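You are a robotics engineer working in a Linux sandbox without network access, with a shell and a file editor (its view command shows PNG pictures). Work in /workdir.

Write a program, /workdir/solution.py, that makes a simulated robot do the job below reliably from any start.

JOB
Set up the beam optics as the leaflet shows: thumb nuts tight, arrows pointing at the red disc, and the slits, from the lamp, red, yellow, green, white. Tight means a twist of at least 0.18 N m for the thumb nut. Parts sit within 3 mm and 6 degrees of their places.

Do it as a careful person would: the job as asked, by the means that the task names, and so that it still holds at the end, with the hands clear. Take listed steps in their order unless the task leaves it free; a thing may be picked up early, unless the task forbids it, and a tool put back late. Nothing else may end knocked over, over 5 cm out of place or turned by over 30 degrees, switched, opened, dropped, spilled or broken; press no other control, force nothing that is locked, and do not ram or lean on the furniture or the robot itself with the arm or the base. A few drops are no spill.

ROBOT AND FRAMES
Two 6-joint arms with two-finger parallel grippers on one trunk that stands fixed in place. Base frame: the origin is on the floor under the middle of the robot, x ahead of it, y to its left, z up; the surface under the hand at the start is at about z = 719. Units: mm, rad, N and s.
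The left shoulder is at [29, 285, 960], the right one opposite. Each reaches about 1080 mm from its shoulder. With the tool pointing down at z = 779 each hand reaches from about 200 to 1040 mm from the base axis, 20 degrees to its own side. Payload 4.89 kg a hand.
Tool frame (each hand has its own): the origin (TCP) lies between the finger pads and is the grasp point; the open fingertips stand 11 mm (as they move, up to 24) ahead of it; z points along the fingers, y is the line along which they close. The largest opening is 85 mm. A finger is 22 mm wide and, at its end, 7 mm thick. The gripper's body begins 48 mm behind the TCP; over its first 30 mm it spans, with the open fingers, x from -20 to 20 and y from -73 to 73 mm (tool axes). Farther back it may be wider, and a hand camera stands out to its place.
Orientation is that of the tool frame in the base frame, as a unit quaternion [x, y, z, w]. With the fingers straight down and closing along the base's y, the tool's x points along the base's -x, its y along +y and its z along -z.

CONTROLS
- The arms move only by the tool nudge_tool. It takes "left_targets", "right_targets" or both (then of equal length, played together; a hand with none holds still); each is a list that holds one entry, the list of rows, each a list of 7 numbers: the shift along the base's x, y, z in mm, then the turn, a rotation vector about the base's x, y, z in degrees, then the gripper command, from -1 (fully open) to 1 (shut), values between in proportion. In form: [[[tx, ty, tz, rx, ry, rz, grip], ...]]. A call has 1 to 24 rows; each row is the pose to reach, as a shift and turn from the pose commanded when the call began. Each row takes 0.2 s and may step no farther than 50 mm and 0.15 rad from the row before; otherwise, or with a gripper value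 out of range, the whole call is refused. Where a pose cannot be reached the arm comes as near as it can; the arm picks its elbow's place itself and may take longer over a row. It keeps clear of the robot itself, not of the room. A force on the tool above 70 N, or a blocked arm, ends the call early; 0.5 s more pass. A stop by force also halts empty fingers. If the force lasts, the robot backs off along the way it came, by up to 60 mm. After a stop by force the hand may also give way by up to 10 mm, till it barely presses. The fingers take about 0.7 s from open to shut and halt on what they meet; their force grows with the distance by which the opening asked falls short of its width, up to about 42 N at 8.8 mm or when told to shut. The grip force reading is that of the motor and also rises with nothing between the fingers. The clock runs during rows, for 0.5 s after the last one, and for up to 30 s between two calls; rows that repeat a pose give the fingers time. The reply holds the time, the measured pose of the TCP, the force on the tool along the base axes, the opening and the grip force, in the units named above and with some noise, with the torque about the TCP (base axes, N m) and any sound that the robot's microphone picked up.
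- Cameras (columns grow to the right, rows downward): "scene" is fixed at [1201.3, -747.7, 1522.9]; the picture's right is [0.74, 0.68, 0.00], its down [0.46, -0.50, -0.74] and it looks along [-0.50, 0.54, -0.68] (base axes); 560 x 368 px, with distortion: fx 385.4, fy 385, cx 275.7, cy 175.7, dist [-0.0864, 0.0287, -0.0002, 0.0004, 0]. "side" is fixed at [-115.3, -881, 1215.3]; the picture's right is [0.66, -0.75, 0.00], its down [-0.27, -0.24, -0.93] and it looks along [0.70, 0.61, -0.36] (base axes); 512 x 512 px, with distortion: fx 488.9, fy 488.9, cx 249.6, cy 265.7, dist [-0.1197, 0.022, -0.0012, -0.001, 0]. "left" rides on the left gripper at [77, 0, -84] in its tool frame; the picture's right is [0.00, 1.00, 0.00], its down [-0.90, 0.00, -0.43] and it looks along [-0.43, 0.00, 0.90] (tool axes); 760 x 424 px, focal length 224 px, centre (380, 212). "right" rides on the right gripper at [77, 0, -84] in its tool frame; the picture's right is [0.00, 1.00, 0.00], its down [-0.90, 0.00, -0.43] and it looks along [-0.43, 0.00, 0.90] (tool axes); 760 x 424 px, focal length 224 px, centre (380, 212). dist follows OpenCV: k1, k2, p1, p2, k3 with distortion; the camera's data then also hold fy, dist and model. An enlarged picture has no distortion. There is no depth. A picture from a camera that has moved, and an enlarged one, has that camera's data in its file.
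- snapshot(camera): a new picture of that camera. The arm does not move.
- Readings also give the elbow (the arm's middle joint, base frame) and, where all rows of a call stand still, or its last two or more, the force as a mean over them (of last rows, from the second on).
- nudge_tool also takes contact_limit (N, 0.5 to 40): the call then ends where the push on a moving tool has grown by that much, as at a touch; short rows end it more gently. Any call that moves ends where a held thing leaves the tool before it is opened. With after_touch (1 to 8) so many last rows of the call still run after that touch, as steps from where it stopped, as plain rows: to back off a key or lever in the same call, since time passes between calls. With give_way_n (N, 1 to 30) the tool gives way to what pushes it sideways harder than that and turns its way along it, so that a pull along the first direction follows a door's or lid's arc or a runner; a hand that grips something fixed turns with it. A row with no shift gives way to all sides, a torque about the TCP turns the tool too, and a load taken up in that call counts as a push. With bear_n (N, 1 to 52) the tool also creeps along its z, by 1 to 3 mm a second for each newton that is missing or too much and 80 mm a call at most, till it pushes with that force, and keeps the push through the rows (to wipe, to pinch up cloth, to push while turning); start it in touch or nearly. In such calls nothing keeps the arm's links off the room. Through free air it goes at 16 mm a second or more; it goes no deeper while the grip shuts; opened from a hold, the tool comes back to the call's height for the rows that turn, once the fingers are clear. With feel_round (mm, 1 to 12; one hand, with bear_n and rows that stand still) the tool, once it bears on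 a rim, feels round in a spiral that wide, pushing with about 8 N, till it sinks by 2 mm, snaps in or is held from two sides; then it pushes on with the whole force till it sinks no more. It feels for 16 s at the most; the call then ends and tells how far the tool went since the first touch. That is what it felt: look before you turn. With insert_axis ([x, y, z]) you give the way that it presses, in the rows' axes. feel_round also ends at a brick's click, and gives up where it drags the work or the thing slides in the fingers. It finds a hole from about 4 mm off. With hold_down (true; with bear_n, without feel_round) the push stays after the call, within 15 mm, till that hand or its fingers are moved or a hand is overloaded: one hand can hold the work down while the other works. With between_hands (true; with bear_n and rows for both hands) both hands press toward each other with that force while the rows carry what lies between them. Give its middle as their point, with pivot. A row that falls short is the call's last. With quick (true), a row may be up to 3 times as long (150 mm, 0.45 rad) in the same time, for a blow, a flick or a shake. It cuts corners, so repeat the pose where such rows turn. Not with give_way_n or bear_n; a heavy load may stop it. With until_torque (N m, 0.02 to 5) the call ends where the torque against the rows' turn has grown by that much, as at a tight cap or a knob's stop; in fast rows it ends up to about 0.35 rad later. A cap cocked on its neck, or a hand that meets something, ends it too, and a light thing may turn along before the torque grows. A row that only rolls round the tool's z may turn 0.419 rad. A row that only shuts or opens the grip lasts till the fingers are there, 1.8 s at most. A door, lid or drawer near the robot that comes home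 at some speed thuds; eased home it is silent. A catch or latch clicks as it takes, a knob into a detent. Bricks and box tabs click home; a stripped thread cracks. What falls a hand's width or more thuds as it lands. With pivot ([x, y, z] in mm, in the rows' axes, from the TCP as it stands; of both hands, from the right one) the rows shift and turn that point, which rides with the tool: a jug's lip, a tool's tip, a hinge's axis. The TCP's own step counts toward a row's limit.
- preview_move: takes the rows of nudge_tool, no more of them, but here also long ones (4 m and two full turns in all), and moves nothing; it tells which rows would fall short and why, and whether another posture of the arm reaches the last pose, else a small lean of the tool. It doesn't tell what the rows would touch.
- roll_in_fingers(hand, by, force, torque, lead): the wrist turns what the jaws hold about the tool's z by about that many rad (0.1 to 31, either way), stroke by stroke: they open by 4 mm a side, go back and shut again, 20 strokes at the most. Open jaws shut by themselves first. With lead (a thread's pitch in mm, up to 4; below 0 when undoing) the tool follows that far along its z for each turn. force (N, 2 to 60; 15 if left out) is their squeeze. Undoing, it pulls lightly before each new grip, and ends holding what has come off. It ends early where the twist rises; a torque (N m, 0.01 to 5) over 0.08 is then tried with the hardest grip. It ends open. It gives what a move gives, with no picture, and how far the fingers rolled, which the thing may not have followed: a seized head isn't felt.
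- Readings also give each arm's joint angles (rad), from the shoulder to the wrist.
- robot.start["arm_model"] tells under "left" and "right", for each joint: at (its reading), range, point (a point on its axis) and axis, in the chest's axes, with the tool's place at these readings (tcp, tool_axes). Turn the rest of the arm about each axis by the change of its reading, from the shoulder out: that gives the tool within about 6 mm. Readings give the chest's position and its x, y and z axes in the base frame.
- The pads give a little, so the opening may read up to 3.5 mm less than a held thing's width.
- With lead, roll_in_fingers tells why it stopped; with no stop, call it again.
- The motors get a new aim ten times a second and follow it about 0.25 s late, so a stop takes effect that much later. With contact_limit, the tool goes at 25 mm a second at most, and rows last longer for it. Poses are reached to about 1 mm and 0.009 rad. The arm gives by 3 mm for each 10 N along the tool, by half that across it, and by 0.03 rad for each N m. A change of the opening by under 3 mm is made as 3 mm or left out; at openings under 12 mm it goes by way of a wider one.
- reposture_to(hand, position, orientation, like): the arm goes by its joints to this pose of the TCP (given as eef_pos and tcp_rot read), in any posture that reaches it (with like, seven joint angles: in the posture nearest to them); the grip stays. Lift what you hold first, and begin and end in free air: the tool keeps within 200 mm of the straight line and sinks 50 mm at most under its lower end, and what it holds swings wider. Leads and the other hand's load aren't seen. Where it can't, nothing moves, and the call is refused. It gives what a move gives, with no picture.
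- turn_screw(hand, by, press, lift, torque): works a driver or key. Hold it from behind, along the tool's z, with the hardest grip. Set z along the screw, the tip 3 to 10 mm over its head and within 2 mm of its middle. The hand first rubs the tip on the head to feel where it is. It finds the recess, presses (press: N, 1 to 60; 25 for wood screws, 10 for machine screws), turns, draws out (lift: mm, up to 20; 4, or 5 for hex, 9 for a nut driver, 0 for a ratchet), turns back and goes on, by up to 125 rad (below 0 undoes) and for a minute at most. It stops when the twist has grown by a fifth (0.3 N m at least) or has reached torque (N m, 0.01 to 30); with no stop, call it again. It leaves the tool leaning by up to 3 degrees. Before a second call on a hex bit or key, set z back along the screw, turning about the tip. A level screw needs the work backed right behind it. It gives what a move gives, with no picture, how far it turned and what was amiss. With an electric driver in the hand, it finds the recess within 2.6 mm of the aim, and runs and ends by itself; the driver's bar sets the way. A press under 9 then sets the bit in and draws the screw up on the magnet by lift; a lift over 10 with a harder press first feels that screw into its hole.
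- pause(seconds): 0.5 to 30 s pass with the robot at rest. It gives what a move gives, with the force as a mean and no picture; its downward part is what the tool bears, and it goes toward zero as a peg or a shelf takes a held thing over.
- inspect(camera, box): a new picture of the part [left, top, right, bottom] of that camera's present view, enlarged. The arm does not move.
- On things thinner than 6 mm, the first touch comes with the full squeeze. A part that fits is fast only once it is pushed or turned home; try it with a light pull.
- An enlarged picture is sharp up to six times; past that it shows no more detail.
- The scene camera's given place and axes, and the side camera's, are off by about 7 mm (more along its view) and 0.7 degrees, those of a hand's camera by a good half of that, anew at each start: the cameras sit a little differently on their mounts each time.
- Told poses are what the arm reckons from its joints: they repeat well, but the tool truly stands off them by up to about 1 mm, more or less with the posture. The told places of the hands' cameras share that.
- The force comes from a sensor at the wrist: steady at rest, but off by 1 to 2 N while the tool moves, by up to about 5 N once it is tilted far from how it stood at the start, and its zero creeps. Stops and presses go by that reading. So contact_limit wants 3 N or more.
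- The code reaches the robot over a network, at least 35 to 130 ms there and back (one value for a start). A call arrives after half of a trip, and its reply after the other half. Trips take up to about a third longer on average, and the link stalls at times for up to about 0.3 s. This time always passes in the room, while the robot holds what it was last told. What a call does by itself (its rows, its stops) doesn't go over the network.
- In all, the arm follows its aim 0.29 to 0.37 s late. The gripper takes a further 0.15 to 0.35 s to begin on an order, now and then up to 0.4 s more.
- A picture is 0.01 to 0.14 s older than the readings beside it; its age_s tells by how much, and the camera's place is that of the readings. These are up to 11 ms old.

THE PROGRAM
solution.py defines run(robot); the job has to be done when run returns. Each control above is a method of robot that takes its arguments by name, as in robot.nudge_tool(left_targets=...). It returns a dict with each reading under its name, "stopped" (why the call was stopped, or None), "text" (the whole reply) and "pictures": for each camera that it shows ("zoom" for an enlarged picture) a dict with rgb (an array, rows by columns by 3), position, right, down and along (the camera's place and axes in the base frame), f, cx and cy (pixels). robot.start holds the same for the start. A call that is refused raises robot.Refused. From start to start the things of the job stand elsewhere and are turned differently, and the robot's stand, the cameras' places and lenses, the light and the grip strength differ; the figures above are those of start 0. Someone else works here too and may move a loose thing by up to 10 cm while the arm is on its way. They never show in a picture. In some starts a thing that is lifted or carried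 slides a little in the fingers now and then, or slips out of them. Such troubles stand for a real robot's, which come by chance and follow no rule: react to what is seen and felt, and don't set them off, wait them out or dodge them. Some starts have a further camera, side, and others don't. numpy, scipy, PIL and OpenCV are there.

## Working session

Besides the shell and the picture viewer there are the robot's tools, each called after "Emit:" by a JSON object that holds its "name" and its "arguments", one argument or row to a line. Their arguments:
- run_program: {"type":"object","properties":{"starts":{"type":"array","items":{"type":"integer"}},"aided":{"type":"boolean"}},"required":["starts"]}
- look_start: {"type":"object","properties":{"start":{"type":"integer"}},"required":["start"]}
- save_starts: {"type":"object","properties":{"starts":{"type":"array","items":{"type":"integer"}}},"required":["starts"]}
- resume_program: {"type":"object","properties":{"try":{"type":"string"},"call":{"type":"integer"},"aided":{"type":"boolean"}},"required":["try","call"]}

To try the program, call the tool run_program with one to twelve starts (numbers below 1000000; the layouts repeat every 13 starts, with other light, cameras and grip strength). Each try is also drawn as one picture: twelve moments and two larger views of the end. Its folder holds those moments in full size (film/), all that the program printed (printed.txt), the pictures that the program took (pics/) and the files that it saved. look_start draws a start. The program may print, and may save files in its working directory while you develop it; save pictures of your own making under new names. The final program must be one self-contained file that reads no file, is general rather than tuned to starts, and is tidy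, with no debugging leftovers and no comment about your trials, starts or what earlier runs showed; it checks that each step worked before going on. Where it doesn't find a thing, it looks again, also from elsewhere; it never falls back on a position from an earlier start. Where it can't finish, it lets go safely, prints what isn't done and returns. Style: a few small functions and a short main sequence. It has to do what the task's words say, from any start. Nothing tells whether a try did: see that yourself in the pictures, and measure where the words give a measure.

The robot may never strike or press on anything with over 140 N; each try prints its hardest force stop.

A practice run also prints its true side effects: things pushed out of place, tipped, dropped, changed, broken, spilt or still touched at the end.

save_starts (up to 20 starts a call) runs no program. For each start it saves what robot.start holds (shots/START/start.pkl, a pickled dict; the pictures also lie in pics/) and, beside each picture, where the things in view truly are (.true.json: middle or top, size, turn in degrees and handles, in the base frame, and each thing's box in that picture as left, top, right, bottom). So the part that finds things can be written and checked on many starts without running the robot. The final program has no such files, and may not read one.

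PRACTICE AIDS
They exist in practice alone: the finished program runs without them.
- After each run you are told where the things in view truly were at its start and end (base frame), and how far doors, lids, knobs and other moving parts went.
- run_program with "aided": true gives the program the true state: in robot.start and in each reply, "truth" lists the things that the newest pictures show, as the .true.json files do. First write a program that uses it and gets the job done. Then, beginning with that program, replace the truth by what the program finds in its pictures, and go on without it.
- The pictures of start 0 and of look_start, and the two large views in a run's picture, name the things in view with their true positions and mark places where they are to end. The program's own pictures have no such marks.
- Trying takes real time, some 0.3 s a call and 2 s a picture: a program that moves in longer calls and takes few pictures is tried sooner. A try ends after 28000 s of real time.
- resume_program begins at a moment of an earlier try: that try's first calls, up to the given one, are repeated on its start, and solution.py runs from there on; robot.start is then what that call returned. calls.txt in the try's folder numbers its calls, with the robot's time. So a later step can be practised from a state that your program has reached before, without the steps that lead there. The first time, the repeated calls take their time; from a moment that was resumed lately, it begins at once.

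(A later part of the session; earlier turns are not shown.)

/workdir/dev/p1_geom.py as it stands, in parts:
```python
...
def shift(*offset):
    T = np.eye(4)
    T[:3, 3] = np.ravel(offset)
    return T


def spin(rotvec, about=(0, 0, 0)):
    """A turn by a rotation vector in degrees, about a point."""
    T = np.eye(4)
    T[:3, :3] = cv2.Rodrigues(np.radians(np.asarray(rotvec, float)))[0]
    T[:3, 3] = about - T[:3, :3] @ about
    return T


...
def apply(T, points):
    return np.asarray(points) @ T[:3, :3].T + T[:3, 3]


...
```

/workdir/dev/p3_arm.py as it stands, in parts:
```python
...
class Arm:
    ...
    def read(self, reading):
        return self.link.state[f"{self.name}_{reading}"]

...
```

Emit:
{"name": "run_program", "arguments": {
  "starts": [13,1,2,3,4,6,7,8,9,10,11,12],
  "aided": true
}}

```text
start 13: the program ran to its end; ended at 83 s after 72 calls; force stops 0; side effects: none; picture: runs/007_start13/film.png
truly, at the start (base frame, mm): optics rail middle [799.0, -132.0, 741.0], turned -96.0 degrees; blue slit housing middle [623.0, -19.0, 742.0], turned 90.0 degrees; collimator block middle [750.0, 350.0, 729.0], turned 22.0 degrees; orange slit housing middle [427.0, -337.0, 742.0], turned -68.0 degrees; collimator block middle [703.0, 3.0, 743.0], turned 162.0 degrees; green slit card middle [614.0, -651.0, 725.0], turned -33.0 degrees; red slit card middle [917.0, -415.0, 725.0], turned -61.0 degrees; white slit card middle [699.0, -335.0, 725.0], turned -106.0 degrees; yellow slit card middle [766.0, -581.0, 725.0], turned 135.0 degrees; setting lamp middle [819.0, 387.0, 748.0], turned -131.0 degrees; light sensor middle [581.0, -162.0, 748.0], turned -63.0 degrees; sample table middle [702.0, -262.0, 731.0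], turned -91.0 degrees; test disc middle [918.0, 342.0, 725.0], turned -37.0 degrees; thumb nut middle [781.0, 227.0, 730.0], turned -17.0 degrees; thumb nut middle [548.0, -380.0, 730.0], turned 21.0 degrees; parts board middle [602.0, -376.0, 725.0], turned -95.0 degrees
truly, at the end (base frame, mm): optics rail middle [799.0, -132.0, 741.0], turned -96.0 degrees; blue slit housing middle [623.0, -19.0, 742.0], turned 90.0 degrees; collimator block middle [750.0, 350.0, 729.0], turned 22.0 degrees; orange slit housing middle [427.0, -337.0, 742.0], turned -68.0 degrees; collimator block middle [703.0, 3.0, 743.0], turned 162.0 degrees; green slit card middle [614.0, -651.0, 725.0], turned -33.0 degrees; red slit card middle [917.0, -415.0, 725.0], turned -61.0 degrees; white slit card middle [699.0, -335.0, 725.0], turned -106.0 degrees; yellow slit card middle [766.0, -581.0, 725.0], turned 135.0 degrees; setting lamp middle [819.0, 387.0, 748.0], turned -131.0 degrees; light sensor middle [581.0, -162.0, 748.0], turned -63.0 degrees; sample table middle [702.0, -262.0, 731.0], turned -91.0 degrees; test disc middle [918.0, 342.0, 725.0], turned -37.0 degrees; thumb nut middle [781.0, 227.0, 730.0], turned -17.0 degrees; thumb nut middle [548.0, -380.0, 730.0], turned 21.0 degrees; purple slit card middle [636.0, -587.0, 750.0], turned -6.0 degrees

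start 1: the program ran to its end; ended at 83 s after 72 calls; force stops 0; side effects: none; picture: runs/007_start1/film.png
truly, at the start (base frame, mm): optics rail middle [871.0, 178.0, 735.0], turned -83.0 degrees; blue slit housing middle [539.0, 391.0, 736.0], turned -126.0 degrees; collimator block middle [619.0, 136.0, 736.0], turned -67.0 degrees; orange slit housing middle [639.0, -14.0, 741.0], turned 111.0 degrees; collimator block middle [807.0, 50.0, 736.0], turned 31.0 degrees; green slit card middle [932.0, -367.0, 718.0], turned 179.0 degrees; red slit card middle [944.0, -283.0, 718.0], turned -150.0 degrees; white slit card middle [638.0, -256.0, 722.0], turned -30.0 degrees; yellow slit card middle [506.0, -228.0, 718.0], turned -28.0 degrees; setting lamp middle [836.0, 645.0, 742.0], turned 60.0 degrees; light sensor middle [790.0, -54.0, 742.0], turned 148.0 degrees; sample table middle [1019.0, -48.0, 724.0], turned 60.0 degrees; test disc middle [972.0, 514.0, 727.0], turned 108.0 degrees; thumb nut middle [704.0, 262.0, 733.0], turned 7.0 degrees; thumb nut middle [736.0, 157.0, 723.0], turned 137.0 degrees; parts board middle [708.0, -106.0, 717.0], turned -95.0 degrees
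truly, at the end (base frame, mm): optics rail middle [871.0, 178.0, 735.0], turned -83.0 degrees; blue slit housing middle [539.0, 391.0, 736.0], turned -126.0 degrees; collimator block middle [619.0, 136.0, 736.0], turned -67.0 degrees; orange slit housing middle [639.0, -14.0, 741.0], turned 111.0 degrees; collimator block middle [807.0, 50.0, 736.0], turned 31.0 degrees; green slit card middle [932.0, -367.0, 718.0], turned 179.0 degrees; red slit card middle [944.0, -283.0, 718.0], turned -150.0 degrees; white slit card middle [638.0, -256.0, 722.0], turned -30.0 degrees; yellow slit card middle [506.0, -228.0, 718.0], turned -28.0 degrees; setting lamp middle [836.0, 645.0, 742.0], turned 60.0 degrees; light sensor middle [790.0, -54.0, 742.0], turned 148.0 degrees; sample table middle [1019.0, -48.0, 724.0], turned 60.0 degrees; test disc middle [972.0, 514.0, 727.0], turned 108.0 degrees; thumb nut middle [704.0, 262.0, 733.0], turned 7.0 degrees; thumb nut middle [736.0, 157.0, 723.0], turned 137.0 degrees; purple slit card middle [774.0, -343.0, 744.0], turned -11.0 degrees

start 2: the program ran to its end; ended at 93 s after 72 calls; force stops 0; side effects: none; picture: runs/007_start2/film.png
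truly, at the start (base frame, mm): optics rail middle [742.0, -126.0, 735.0], turned -93.0 degrees; blue slit housing middle [664.0, 247.0, 746.0], turned 99.0 degrees; collimator block middle [834.0, 155.0, 737.0], turned 11.0 degrees; orange slit housing middle [596.0, -226.0, 741.0], turned -175.0 degrees; collimator block middle [451.0, -267.0, 737.0], turned -169.0 degrees; green slit card middle [481.0, -644.0, 717.0], turned -117.0 degrees; red slit card middle [487.0, -339.0, 720.0], turned 42.0 degrees; white slit card middle [842.0, -404.0, 717.0], turned -172.0 degrees; yellow slit card middle [489.0, -435.0, 720.0], turned 12.0 degrees; setting lamp middle [771.0, 312.0, 743.0], turned -86.0 degrees; light sensor middle [855.0, -525.0, 743.0], turned 87.0 degrees; sample table middle [932.0, -529.0, 724.0], turned -9.0 degrees; test disc middle [924.0, 295.0, 717.0], turned 46.0 degrees; thumb nut middle [585.0, 53.0, 732.0], turned 25.0 degrees; thumb nut middle [647.0, -349.0, 723.0], turned 177.0 degrees; parts board middle [556.0, -423.0, 716.0], turned -93.0 degrees
truly, at the end (base frame, mm): optics rail middle [742.0, -126.0, 735.0], turned -93.0 degrees; blue slit housing middle [664.0, 247.0, 746.0], turned 99.0 degrees; collimator block middle [834.0, 155.0, 737.0], turned 11.0 degrees; orange slit housing middle [596.0, -226.0, 741.0], turned -175.0 degrees; collimator block middle [451.0, -267.0, 737.0], turned -169.0 degrees; green slit card middle [481.0, -644.0, 717.0], turned -117.0 degrees; red slit card middle [487.0, -339.0, 720.0], turned 42.0 degrees; white slit card middle [842.0, -404.0, 717.0], turned -172.0 degrees; yellow slit card middle [489.0, -435.0, 720.0], turned 12.0 degrees; setting lamp middle [771.0, 312.0, 743.0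], turned -86.0 degrees; light sensor middle [855.0, -525.0, 743.0], turned 87.0 degrees; sample table middle [932.0, -529.0, 724.0], turned -9.0 degrees; test disc middle [924.0, 295.0, 717.0], turned 46.0 degrees; thumb nut middle [585.0, 53.0, 732.0], turned 25.0 degrees; thumb nut middle [647.0, -349.0, 723.0], turned 177.0 degrees; purple slit card middle [650.0, -662.0, 745.0], turned -11.0 degrees

start 3: the program ran to its end; ended at 86 s after 72 calls; force stops 0; side effects: none; picture: runs/007_start3/film.png
truly, at the start (base frame, mm): optics rail middle [862.0, -112.0, 743.0], turned -95.0 degrees; blue slit housing middle [701.0, -97.0, 743.0], turned 45.0 degrees; collimator block middle [585.0, -191.0, 744.0], turned -94.0 degrees; orange slit housing middle [756.0, -268.0, 750.0], turned 101.0 degrees; collimator block middle [598.0, -100.0, 744.0], turned -124.0 degrees; green slit card middle [570.0, -560.0, 726.0], turned -29.0 degrees; red slit card middle [495.0, -233.0, 726.0], turned 7.0 degrees; white slit card middle [830.0, -572.0, 726.0], turned 98.0 degrees; yellow slit card middle [840.0, -678.0, 726.0], turned 37.0 degrees; setting lamp middle [886.0, 218.0, 759.0], turned 160.0 degrees; light sensor middle [551.0, -478.0, 750.0], turned -135.0 degrees; sample table middle [971.0, -530.0, 732.0], turned 73.0 degrees; test disc middle [984.0, 166.0, 726.0], turned -35.0 degrees; thumb nut middle [773.0, 10.0, 731.0], turned 165.0 degrees; thumb nut middle [509.0, -368.0, 731.0], turned -126.0 degrees; parts board middle [685.0, 192.0, 725.0], turned -104.0 degrees
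truly, at the end (base frame, mm): optics rail middle [862.0, -112.0, 743.0], turned -95.0 degrees; blue slit housing middle [701.0, -97.0, 743.0], turned 45.0 degrees; collimator block middle [585.0, -191.0, 744.0], turned -94.0 degrees; orange slit housing middle [756.0, -268.0, 750.0], turned 101.0 degrees; collimator block middle [598.0, -100.0, 744.0], turned -124.0 degrees; green slit card middle [570.0, -560.0, 726.0], turned -29.0 degrees; red slit card middle [495.0, -233.0, 726.0], turned 7.0 degrees; white slit card middle [830.0, -572.0, 726.0], turned 98.0 degrees; yellow slit card middle [840.0, -678.0, 726.0], turned 37.0 degrees; setting lamp middle [886.0, 218.0, 759.0], turned 160.0 degrees; light sensor middle [551.0, -478.0, 750.0], turned -135.0 degrees; sample table middle [971.0, -530.0, 732.0], turned 73.0 degrees; test disc middle [984.0, 166.0, 726.0], turned -35.0 degrees; thumb nut middle [773.0, 10.0, 731.0], turned 165.0 degrees; thumb nut middle [509.0, -368.0, 731.0], turned -126.0 degrees; purple slit card middle [707.0, -597.0, 751.0], turned -4.0 degrees

start 4: the program ran to its end; ended at 89 s after 72 calls; force stops 0; side effects: none; picture: runs/007_start4/film.png
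truly, at the start (base frame, mm): optics rail middle [779.0, -146.0, 736.0], turned -90.0 degrees; blue slit housing middle [618.0, 284.0, 746.0], turned 164.0 degrees; collimator block middle [593.0, -79.0, 737.0], turned -100.0 degrees; orange slit housing middle [486.0, -215.0, 736.0], turned -108.0 degrees; collimator block middle [608.0, -246.0, 721.0], turned 164.0 degrees; green slit card middle [550.0, -545.0, 721.0], turned 1.0 degrees; red slit card middle [503.0, -722.0, 717.0], turned 163.0 degrees; white slit card middle [495.0, -338.0, 717.0], turned 119.0 degrees; yellow slit card middle [398.0, -375.0, 717.0], turned -12.0 degrees; setting lamp middle [682.0, 198.0, 754.0], turned -178.0 degrees; light sensor middle [477.0, -639.0, 743.0], turned -95.0 degrees; sample table middle [963.0, -483.0, 724.0], turned -29.0 degrees; test disc middle [931.0, 151.0, 717.0], turned -14.0 degrees; thumb nut middle [660.0, 81.0, 722.0], turned -21.0 degrees; thumb nut middle [671.0, -216.0, 722.0], turned 171.0 degrees; parts board middle [600.0, -453.0, 715.0], turned -89.0 degrees
truly, at the end (base frame, mm): optics rail middle [779.0, -146.0, 736.0], turned -90.0 degrees; blue slit housing middle [618.0, 284.0, 746.0], turned 164.0 degrees; collimator block middle [593.0, -79.0, 737.0], turned -100.0 degrees; orange slit housing middle [486.0, -215.0, 736.0], turned -108.0 degrees; collimator block middle [608.0, -246.0, 721.0], turned 164.0 degrees; green slit card middle [550.0, -545.0, 721.0], turned 1.0 degrees; red slit card middle [503.0, -722.0, 717.0], turned 163.0 degrees; white slit card middle [495.0, -338.0, 717.0], turned 119.0 degrees; yellow slit card middle [398.0, -375.0, 717.0], turned -12.0 degrees; setting lamp middle [682.0, 198.0,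 754.0], turned -178.0 degrees; light sensor middle [477.0, -639.0, 743.0], turned -95.0 degrees; sample table middle [963.0, -483.0, 724.0], turned -29.0 degrees; test disc middle [931.0, 151.0, 717.0], turned -14.0 degrees; thumb nut middle [660.0, 81.0, 722.0], turned -21.0 degrees; thumb nut middle [671.0, -216.0, 722.0], turned 171.0 degrees; purple slit card middle [686.0, -674.0, 746.0], turned 6.0 degrees

start 6: the program ran to its end; ended at 86 s after 72 calls; force stops 0; side effects: none; picture: runs/007_start6/film.png
truly, at the start (base frame, mm): optics rail middle [912.0, 138.0, 739.0], turned -93.0 degrees; blue slit housing middle [744.0, 585.0, 748.0], turned -88.0 degrees; collimator block middle [778.0, 150.0, 740.0], turned 172.0 degrees; orange slit housing middle [656.0, -145.0, 750.0], turned -178.0 degrees; collimator block middle [833.0, 39.0, 740.0], turned 128.0 degrees; green slit card middle [558.0, -240.0, 722.0], turned 76.0 degrees; red slit card middle [993.0, -402.0, 722.0], turned 110.0 degrees; white slit card middle [685.0, -332.0, 722.0], turned 72.0 degrees; yellow slit card middle [1019.0, -321.0, 722.0], turned -119.0 degrees; setting lamp middle [808.0, 363.0, 746.0], turned -72.0 degrees; light sensor middle [602.0, -342.0, 746.0], turned 101.0 degrees; sample table middle [1018.0, -173.0, 728.0], turned 16.0 degrees; test disc middle [929.0, 469.0, 732.0], turned -176.0 degrees; thumb nut middle [692.0, 315.0, 737.0], turned 116.0 degrees; thumb nut middle [819.0, -134.0, 727.0], turned -24.0 degrees; parts board middle [713.0, 413.0, 721.0], turned -95.0 degrees
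truly, at the end (base frame, mm): optics rail middle [912.0, 138.0, 739.0], turned -93.0 degrees; blue slit housing middle [744.0, 585.0, 748.0], turned -88.0 degrees; collimator block middle [778.0, 150.0, 740.0], turned 172.0 degrees; orange slit housing middle [656.0, -145.0, 750.0], turned -178.0 degrees; collimator block middle [833.0, 39.0, 740.0], turned 128.0 degrees; green slit card middle [558.0, -240.0, 722.0], turned 76.0 degrees; red slit card middle [993.0, -402.0, 722.0], turned 110.0 degrees; white slit card middle [685.0, -332.0, 722.0], turned 72.0 degrees; yellow slit card middle [1019.0, -321.0, 722.0], turned -119.0 degrees; setting lamp middle [808.0, 363.0, 746.0], turned -72.0 degrees; light sensor middle [602.0, -342.0, 746.0], turned 101.0 degrees; sample table middle [1018.0, -173.0, 728.0], turned 16.0 degrees; test disc middle [929.0, 469.0, 732.0], turned -176.0 degrees; thumb nut middle [692.0, 315.0, 737.0], turned 116.0 degrees; thumb nut middle [819.0, -134.0, 727.0], turned -24.0 degrees; purple slit card middle [724.0, -425.0, 748.0], turned -8.0 degrees

start 7: the program ran to its end; ended at 92 s after 72 calls; force stops 0; side effects: none; picture: runs/007_start7/film.png
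truly, at the start (base frame, mm): optics rail middle [839.0, 64.0, 737.0], turned -82.0 degrees; blue slit housing middle [476.0, 316.0, 745.0], turned 51.0 degrees; collimator block middle [561.0, 444.0, 738.0], turned 46.0 degrees; orange slit housing middle [955.0, -434.0, 737.0], turned -82.0 degrees; collimator block middle [761.0, 35.0, 738.0], turned -96.0 degrees; green slit card middle [538.0, -235.0, 721.0], turned 119.0 degrees; red slit card middle [699.0, -510.0, 721.0], turned 3.0 degrees; white slit card middle [755.0, -44.0, 721.0], turned -17.0 degrees; yellow slit card middle [989.0, -177.0, 721.0], turned -116.0 degrees; setting lamp middle [718.0, 560.0, 744.0], turned 32.0 degrees; light sensor middle [641.0, -265.0, 755.0], turned 24.0 degrees; sample table middle [759.0, -345.0, 728.0], turned -43.0 degrees; test disc middle [867.0, 470.0, 726.0], turned 67.0 degrees; thumb nut middle [624.0, 207.0, 736.0], turned 9.0 degrees; thumb nut middle [633.0, -21.0, 727.0], turned 4.0 degrees; parts board middle [671.0, -197.0, 720.0], turned -88.0 degrees
truly, at the end (base frame, mm): optics rail middle [839.0, 64.0, 737.0], turned -82.0 degrees; blue slit housing middle [476.0, 316.0, 745.0], turned 51.0 degrees; collimator block middle [561.0, 444.0, 738.0], turned 46.0 degrees; orange slit housing middle [955.0, -434.0, 737.0], turned -82.0 degrees; collimator block middle [761.0, 35.0, 738.0], turned -96.0 degrees; green slit card middle [538.0, -235.0, 721.0], turned 119.0 degrees; red slit card middle [699.0, -510.0, 721.0], turned 3.0 degrees; white slit card middle [755.0, -44.0, 721.0], turned -17.0 degrees; yellow slit card middle [989.0, -177.0, 721.0], turned -116.0 degrees; setting lamp middle [718.0, 560.0, 744.0], turned 32.0 degrees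; light sensor middle [641.0, -265.0, 755.0], turned 24.0 degrees; sample table middle [759.0, -345.0, 728.0], turned -43.0 degrees; test disc middle [867.0, 470.0, 726.0], turned 67.0 degrees; thumb nut middle [624.0, 207.0, 736.0], turned 9.0 degrees; thumb nut middle [633.0, -21.0, 727.0], turned 4.0 degrees; purple slit card middle [738.0, -440.0, 746.0], turned -1.0 degrees

start 8: the program ran to its end; ended at 86 s after 72 calls; force stops 0; side effects: none; picture: runs/007_start8/film.png
truly, at the start (base frame, mm): optics rail middle [898.0, -108.0, 743.0], turned -90.0 degrees; blue slit housing middle [680.0, -39.0, 743.0], turned -9.0 degrees; collimator block middle [816.0, -175.0, 744.0], turned -52.0 degrees; orange slit housing middle [718.0, -422.0, 753.0], turned -155.0 degrees; collimator block middle [648.0, 77.0, 744.0], turned 17.0 degrees; green slit card middle [694.0, -655.0, 724.0], turned 143.0 degrees; red slit card middle [809.0, -280.0, 728.0], turned -120.0 degrees; white slit card middle [998.0, -613.0, 724.0], turned 171.0 degrees; yellow slit card middle [603.0, -620.0, 724.0], turned 79.0 degrees; setting lamp middle [906.0, 256.0, 761.0], turned 37.0 degrees; light sensor middle [904.0, -509.0, 768.0], turned 31.0 degrees; sample table middle [553.0, -516.0, 731.0], turned 79.0 degrees; test disc middle [935.0, 356.0, 724.0], turned -158.0 degrees; thumb nut middle [784.0, -25.0, 730.0], turned -97.0 degrees; thumb nut middle [674.0, -124.0, 730.0], turned 102.0 degrees; parts board middle [750.0, -391.0, 723.0], turned -89.0 degrees
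truly, at the end (base frame, mm): optics rail middle [898.0, -108.0, 743.0], turned -90.0 degrees; blue slit housing middle [680.0, -39.0, 743.0], turned -9.0 degrees; collimator block middle [816.0, -175.0, 744.0], turned -52.0 degrees; orange slit housing middle [718.0, -422.0, 753.0], turned -155.0 degrees; collimator block middle [648.0, 77.0, 744.0], turned 17.0 degrees; green slit card middle [694.0, -655.0, 724.0], turned 143.0 degrees; red slit card middle [809.0, -280.0, 728.0], turned -120.0 degrees; white slit card middle [998.0, -613.0, 724.0], turned 171.0 degrees; yellow slit card middle [603.0, -620.0, 724.0], turned 79.0 degrees; setting lamp middle [906.0, 256.0, 761.0], turned 37.0 degrees; light sensor middle [904.0, -509.0, 768.0], turned 31.0 degrees; sample table middle [553.0, -516.0, 731.0], turned 79.0 degrees; test disc middle [935.0, 356.0, 724.0], turned -158.0 degrees; thumb nut middle [784.0, -25.0, 730.0], turned -97.0 degrees; thumb nut middle [674.0, -124.0, 730.0], turned 102.0 degrees; purple slit card middle [805.0, -610.0, 753.0], turned 1.0 degrees

start 9: the program ran to its end; ended at 86 s after 72 calls; force stops 0; side effects: none; picture: runs/007_start9/film.png
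truly, at the start (base frame, mm): optics rail middle [865.0, 136.0, 743.0], turned -88.0 degrees; blue slit housing middle [609.0, 379.0, 753.0], turned -42.0 degrees; collimator block middle [732.0, 232.0, 744.0], turned 130.0 degrees; orange slit housing middle [678.0, -259.0, 753.0], turned 110.0 degrees; collimator block middle [677.0, 160.0, 744.0], turned 88.0 degrees; green slit card middle [578.0, -180.0, 726.0], turned 86.0 degrees; red slit card middle [757.0, -462.0, 726.0], turned -167.0 degrees; white slit card middle [601.0, -373.0, 726.0], turned -129.0 degrees; yellow slit card middle [494.0, -200.0, 726.0], turned 22.0 degrees; setting lamp middle [936.0, 598.0, 750.0], turned -153.0 degrees; light sensor middle [791.0, -23.0, 750.0], turned -118.0 degrees; sample table middle [1091.0, -221.0, 732.0], turned -128.0 degrees; test disc middle [1057.0, 408.0, 726.0], turned -108.0 degrees; thumb nut middle [755.0, 313.0, 731.0], turned 72.0 degrees; thumb nut middle [737.0, 129.0, 731.0], turned -55.0 degrees; parts board middle [611.0, 386.0, 725.0], turned -100.0 degrees
truly, at the end (base frame, mm): optics rail middle [865.0, 136.0, 743.0], turned -88.0 degrees; blue slit housing middle [609.0, 379.0, 753.0], turned -42.0 degrees; collimator block middle [732.0, 232.0, 744.0], turned 130.0 degrees; orange slit housing middle [678.0, -259.0, 753.0], turned 110.0 degrees; collimator block middle [677.0, 160.0, 744.0], turned 88.0 degrees; green slit card middle [578.0, -180.0, 726.0], turned 86.0 degrees; red slit card middle [757.0, -462.0, 726.0], turned -167.0 degrees; white slit card middle [601.0, -373.0, 726.0], turned -129.0 degrees; yellow slit card middle [494.0, -200.0, 726.0], turned 22.0 degrees; setting lamp middle [936.0, 598.0, 750.0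], turned -153.0 degrees; light sensor middle [791.0, -23.0, 750.0], turned -118.0 degrees; sample table middle [1091.0, -221.0, 732.0], turned -128.0 degrees; test disc middle [1057.0, 408.0, 726.0], turned -108.0 degrees; thumb nut middle [755.0, 313.0, 731.0], turned 72.0 degrees; thumb nut middle [737.0, 129.0, 731.0], turned -55.0 degrees; purple slit card middle [761.0, -396.0, 752.0], turned 2.0 degrees

start 10: the program ran to its end; ended at 81 s after 72 calls; force stops 0; side effects: none; picture: runs/007_start10/film.png
truly, at the start (base frame, mm): optics rail middle [886.0, 104.0, 744.0], turned -87.0 degrees; blue slit housing middle [503.0, 286.0, 745.0], turned 110.0 degrees; collimator block middle [853.0, 429.0, 755.0], turned 71.0 degrees; orange slit housing middle [650.0, 110.0, 745.0], turned -142.0 degrees; collimator block middle [696.0, -264.0, 756.0], turned -18.0 degrees; green slit card middle [823.0, -454.0, 726.0], turned -160.0 degrees; red slit card middle [762.0, -321.0, 726.0], turned -79.0 degrees; white slit card middle [524.0, -327.0, 726.0], turned 115.0 degrees; yellow slit card middle [1035.0, -203.0, 726.0], turned -12.0 degrees; setting lamp middle [770.0, 571.0, 752.0], turned -121.0 degrees; light sensor middle [822.0, -128.0, 743.0], turned 165.0 degrees; sample table middle [963.0, -364.0, 733.0], turned 176.0 degrees; test disc middle [1029.0, 443.0, 726.0], turned 130.0 degrees; thumb nut middle [603.0, 484.0, 741.0], turned -43.0 degrees; thumb nut middle [777.0, -115.0, 731.0], turned -79.0 degrees; parts board middle [673.0, -153.0, 725.0], turned -71.0 degrees
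truly, at the end (base frame, mm): optics rail middle [886.0, 104.0, 744.0], turned -87.0 degrees; blue slit housing middle [503.0, 286.0, 745.0], turned 110.0 degrees; collimator block middle [853.0, 429.0, 755.0], turned 71.0 degrees; orange slit housing middle [650.0, 110.0, 745.0], turned -142.0 degrees; collimator block middle [696.0, -264.0, 756.0], turned -18.0 degrees; green slit card middle [823.0, -454.0, 726.0], turned -160.0 degrees; red slit card middle [762.0, -321.0, 726.0], turned -79.0 degrees; white slit card middle [524.0, -327.0, 726.0], turned 115.0 degrees; yellow slit card middle [1035.0, -203.0, 726.0], turned -12.0 degrees; setting lamp middle [770.0, 571.0, 752.0], turned -121.0 degrees; light sensor middle [822.0, -128.0, 743.0], turned 165.0 degrees; sample table middle [963.0, -364.0, 733.0], turned 176.0 degrees; test disc middle [1029.0, 443.0, 726.0], turned 130.0 degrees; thumb nut middle [603.0, 484.0, 741.0], turned -43.0 degrees; thumb nut middle [777.0, -115.0, 731.0], turned -79.0 degrees; purple slit card middle [773.0, -394.0, 754.0], turned 1.0 degrees

start 11: the program ran to its end; ended at 87 s after 72 calls; force stops 0; side effects: none; picture: runs/007_start11/film.png
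truly, at the start (base frame, mm): optics rail middle [888.0, 38.0, 744.0], turned -85.0 degrees; blue slit housing middle [717.0, 20.0, 744.0], turned 102.0 degrees; collimator block middle [775.0, 70.0, 745.0], turned -156.0 degrees; orange slit housing middle [555.0, -161.0, 744.0], turned 73.0 degrees; collimator block middle [795.0, -81.0, 745.0], turned -110.0 degrees; green slit card middle [572.0, -444.0, 726.0], turned -101.0 degrees; red slit card middle [529.0, -309.0, 726.0], turned 180.0 degrees; white slit card middle [1020.0, -352.0, 726.0], turned -102.0 degrees; yellow slit card middle [905.0, -395.0, 726.0], turned -65.0 degrees; setting lamp middle [782.0, 359.0, 752.0], turned 89.0 degrees; light sensor middle [785.0, -266.0, 758.0], turned 66.0 degrees; sample table middle [1048.0, -220.0, 733.0], turned -162.0 degrees; test disc middle [911.0, 398.0, 736.0], turned 4.0 degrees; thumb nut middle [677.0, 239.0, 741.0], turned 66.0 degrees; thumb nut middle [635.0, -2.0, 731.0], turned -106.0 degrees; parts board middle [640.0, 270.0, 725.0], turned -74.0 degrees
truly, at the end (base frame, mm): optics rail middle [888.0, 38.0, 744.0], turned -85.0 degrees; blue slit housing middle [717.0, 20.0, 744.0], turned 102.0 degrees; collimator block middle [775.0, 70.0, 745.0], turned -156.0 degrees; orange slit housing middle [555.0, -161.0, 744.0], turned 73.0 degrees; collimator block middle [795.0, -81.0, 745.0], turned -110.0 degrees; green slit card middle [572.0, -444.0, 726.0], turned -101.0 degrees; red slit card middle [529.0, -309.0, 726.0], turned 180.0 degrees; white slit card middle [1020.0, -352.0, 726.0], turned -102.0 degrees; yellow slit card middle [905.0, -395.0, 726.0], turned -65.0 degrees; setting lamp middle [782.0, 359.0, 752.0],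 turned 89.0 degrees; light sensor middle [785.0, -266.0, 758.0], turned 66.0 degrees; sample table middle [1048.0, -220.0, 733.0], turned -162.0 degrees; test disc middle [911.0, 398.0, 736.0], turned 4.0 degrees; thumb nut middle [677.0, 239.0, 741.0], turned 66.0 degrees; thumb nut middle [635.0, -2.0, 731.0], turned -106.0 degrees; purple slit card middle [819.0, -479.0, 754.0], turned 10.0 degrees

start 12: the program ran to its end; ended at 84 s after 72 calls; force stops 0; side effects: none; picture: runs/007_start12/film.png
truly, at the start (base frame, mm): optics rail middle [875.0, 104.0, 738.0], turned -85.0 degrees; blue slit housing middle [594.0, 454.0, 749.0], turned -128.0 degrees; collimator block middle [621.0, 113.0, 740.0], turned -15.0 degrees; orange slit housing middle [698.0, -344.0, 749.0], turned 3.0 degrees; collimator block middle [803.0, -53.0, 740.0], turned -33.0 degrees; green slit card middle [879.0, -342.0, 719.0], turned 10.0 degrees; red slit card middle [975.0, -397.0, 719.0], turned 27.0 degrees; white slit card middle [624.0, -479.0, 719.0], turned -168.0 degrees; yellow slit card middle [573.0, -409.0, 719.0], turned 45.0 degrees; setting lamp middle [853.0, 457.0, 757.0], turned 72.0 degrees; light sensor middle [695.0, -207.0, 757.0], turned 166.0 degrees; sample table middle [1083.0, -304.0, 726.0], turned -64.0 degrees; test disc middle [811.0, 564.0, 719.0], turned -80.0 degrees; thumb nut middle [781.0, 170.0, 725.0], turned 103.0 degrees; thumb nut middle [632.0, -5.0, 725.0], turned -45.0 degrees; parts board middle [651.0, 391.0, 718.0], turned -76.0 degrees
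truly, at the end (base frame, mm): optics rail middle [875.0, 104.0, 738.0], turned -85.0 degrees; blue slit housing middle [594.0, 454.0, 749.0], turned -128.0 degrees; collimator block middle [621.0, 113.0, 740.0], turned -15.0 degrees; orange slit housing middle [698.0, -344.0, 749.0], turned 3.0 degrees; collimator block middle [803.0, -53.0, 740.0], turned -33.0 degrees; green slit card middle [879.0, -342.0, 719.0], turned 10.0 degrees; red slit card middle [975.0, -397.0, 719.0], turned 27.0 degrees; white slit card middle [624.0, -479.0, 719.0], turned -168.0 degrees; yellow slit card middle [573.0, -409.0, 719.0], turned 45.0 degrees; setting lamp middle [853.0, 457.0, 757.0], turned 72.0 degrees; light sensor middle [695.0, -207.0, 757.0], turned 166.0 degrees; sample table middle [1083.0, -304.0, 726.0], turned -64.0 degrees; test disc middle [811.0, 564.0, 719.0], turned -80.0 degrees; thumb nut middle [781.0, 170.0, 725.0], turned 103.0 degrees; thumb nut middle [632.0, -5.0, 725.0], turned -45.0 degrees; purple slit card middle [798.0, -416.0, 748.0], turned 5.0 degrees
```

```bash
cd /workdir; for d in runs/*; do [ -f $d/survey.pkl ] && mv $d/survey.pkl data/survey${d##*start}.pkl; done; ls -la data; df -h . | tail -1
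cat > /tmp/a.py <<'E'
exec(open('/workdir/dev/p1_geom.py').read())
import pickle
np.set_printoptions(precision=2,suppress=True,linewidth=200)
for s in range(1,14):
    rec,tr=pickle.load(open(f'data/survey{s}.pkl','rb'))
    r=[t for t in tr if t['name']=='optics rail'][0]; S=r['size'][0]/530; Ti=inv(shift(r['centre'])@spin(Z*r['yaw']))
    L=[t for t in tr if t['name']=='leaflet'][:1]
    uv=np.array([apply(Ti,t['centre'])[:2] for t in tr])
    print(s,round(S,3),len(rec),[(apply(Ti,t['centre'])[:2],apply(Ti,t['centre'])[1]/S,t['yaw']-r['yaw'],np.array(t['size'])/S) for t in L],uv.min(0),uv.max(0))
    if s in(1,4,7): print({(t['name'],tuple(t['size'])) for t in tr if t['size'][0]>150})
E
python3 /tmp/a.py
```

```text
total 417576
drwxr-xr-x 4 agent agent     4096 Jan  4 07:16 .
drwxr-xr-x 8 agent agent     4096 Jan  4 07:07 ..
drwxr-xr-x 2 agent agent     4096 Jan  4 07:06 parts0
drwxr-xr-x 2 agent agent     4096 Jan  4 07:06 rail0
-rw-r--r-- 1 agent agent 32889812 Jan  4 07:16 survey1.pkl
-rw-r--r-- 1 agent agent 32889812 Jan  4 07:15 survey10.pkl
-rw-r--r-- 1 agent agent 32889812 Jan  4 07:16 survey11.pkl
-rw-r--r-- 1 agent agent 32889812 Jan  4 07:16 survey12.pkl
-rw-r--r-- 1 agent agent 32889812 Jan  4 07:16 survey13.pkl
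-rw-r--r-- 1 agent agent 32889812 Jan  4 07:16 survey2.pkl
-rw-r--r-- 1 agent agent 32889812 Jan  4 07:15 survey3.pkl
-rw-r--r-- 1 agent agent 32889812 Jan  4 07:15 survey4.pkl
-rw-r--r-- 1 agent agent 32889812 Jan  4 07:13 survey5.pkl
-rw-r--r-- 1 agent agent 32889812 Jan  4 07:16 survey6.pkl
-rw-r--r-- 1 agent agent 32889812 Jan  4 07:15 survey7.pkl
-rw-r--r-- 1 agent agent 32889812 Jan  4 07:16 survey8.pkl
-rw-r--r-- 1 agent agent 32889812 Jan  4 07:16 survey9.pkl
/dev/vda        252G  2.3G   79G   3% /
1 0.958 34 [(array([-37.58, 169.85]), np.float64(177.20152582074405), 1.0, array([446.54, 204.49, 281.69]))] [-467.78 -411.76] [548.37 169.85]
{('optics rail', (508.0, 69.0, 45.0)), ('parts board', (343.0, 80.0, 9.0)), ('leaflet', (428.0, 196.0, 270.0))}
2 1.028 34 [(array([-21.04, 172.13]), np.float64(167.39722084392972), 6.0, array([388.02, 177.96, 245.06]))] [-438.92 -283.22] [540.08 210.83]
3 0.934 34 [(array([-14.26, 174.42]), np.float64(186.7540420033649), 3.0, array([448.63, 205.58, 283.74]))] [-367.23 -355.06] [565.76 174.42]
4 1.064 34 [(array([  7., 162.]), np.float64(152.2340425531915), 0.0, array([421.93, 193.58, 265.94]))] [-430. -381.] [576. 184.]
{('optics rail', (564.0, 77.0, 50.0)), ('leaflet', (449.0, 206.0, 283.0)), ('parts board', (318.0, 91.0, 10.0))}
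5 0.985 34 [(array([ 26.9 , 158.26]), np.float64(160.6835389476027), -1.0, array([418.31, 191.9 , 263.98]))] [-468.16 -409.54] [578.93 164.54]
6 0.957 34 [(array([ -3.59, 164.04]), np.float64(171.47844071974635), 1.0, array([469.37, 215.35, 295.84]))] [-437.59 -333.73] [572.07 164.04]
7 0.932 34 [(array([ -4.18, 157.11]), np.float64(168.55936675779287), -4.0, array([437.73, 200.63, 276.8 ]))] [-508.01 -339.68] [548.93 157.11]
{('parts board', (303.0, 83.0, 11.0)), ('optics rail', (494.0, 67.0, 44.0)), ('leaflet', (408.0, 187.0, 258.0))}
8 1.045 34 [(array([-15., 177.]), np.float64(169.33212996389892), 2.0, array([407.55, 186.55, 257.35]))] [-464. -345.] [547. 177.]
9 0.945 34 [(array([ 23.5 , 157.28]), np.float64(166.37933464278868), 0.0, array([477.11, 218.98, 301.5 ]))] [-459.24 -382.5 ] [593.87 213.4 ]
10 1.03 34 [(array([ -2.25, 186.37]), np.float64(180.9116414245623), -2.0, array([397.01, 181.52, 250.44]))] [-472.43 -384.06] [553.94 186.37]
11 1.03 34 [(array([ -4.2 , 170.01]), np.float64(165.03080116766765), 0.0, array([390.22, 178.61, 246.56]))] [-375.5  -387.88] [509.02 170.01]
12 1.074 34 [(array([ 15.46, 165.28]), np.float64(153.95257819763722), 1.0, array([398.66, 182.57, 252.43]))] [-463.83 -345.56] [558.91 171.65]
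13 0.94 34 [(array([-84.61, 144.95]), np.float64(154.2634027986249), 0.0, array([419.32, 192.63, 265.  ]))] [-518.25 -348.53] [535.49 146.94]
```

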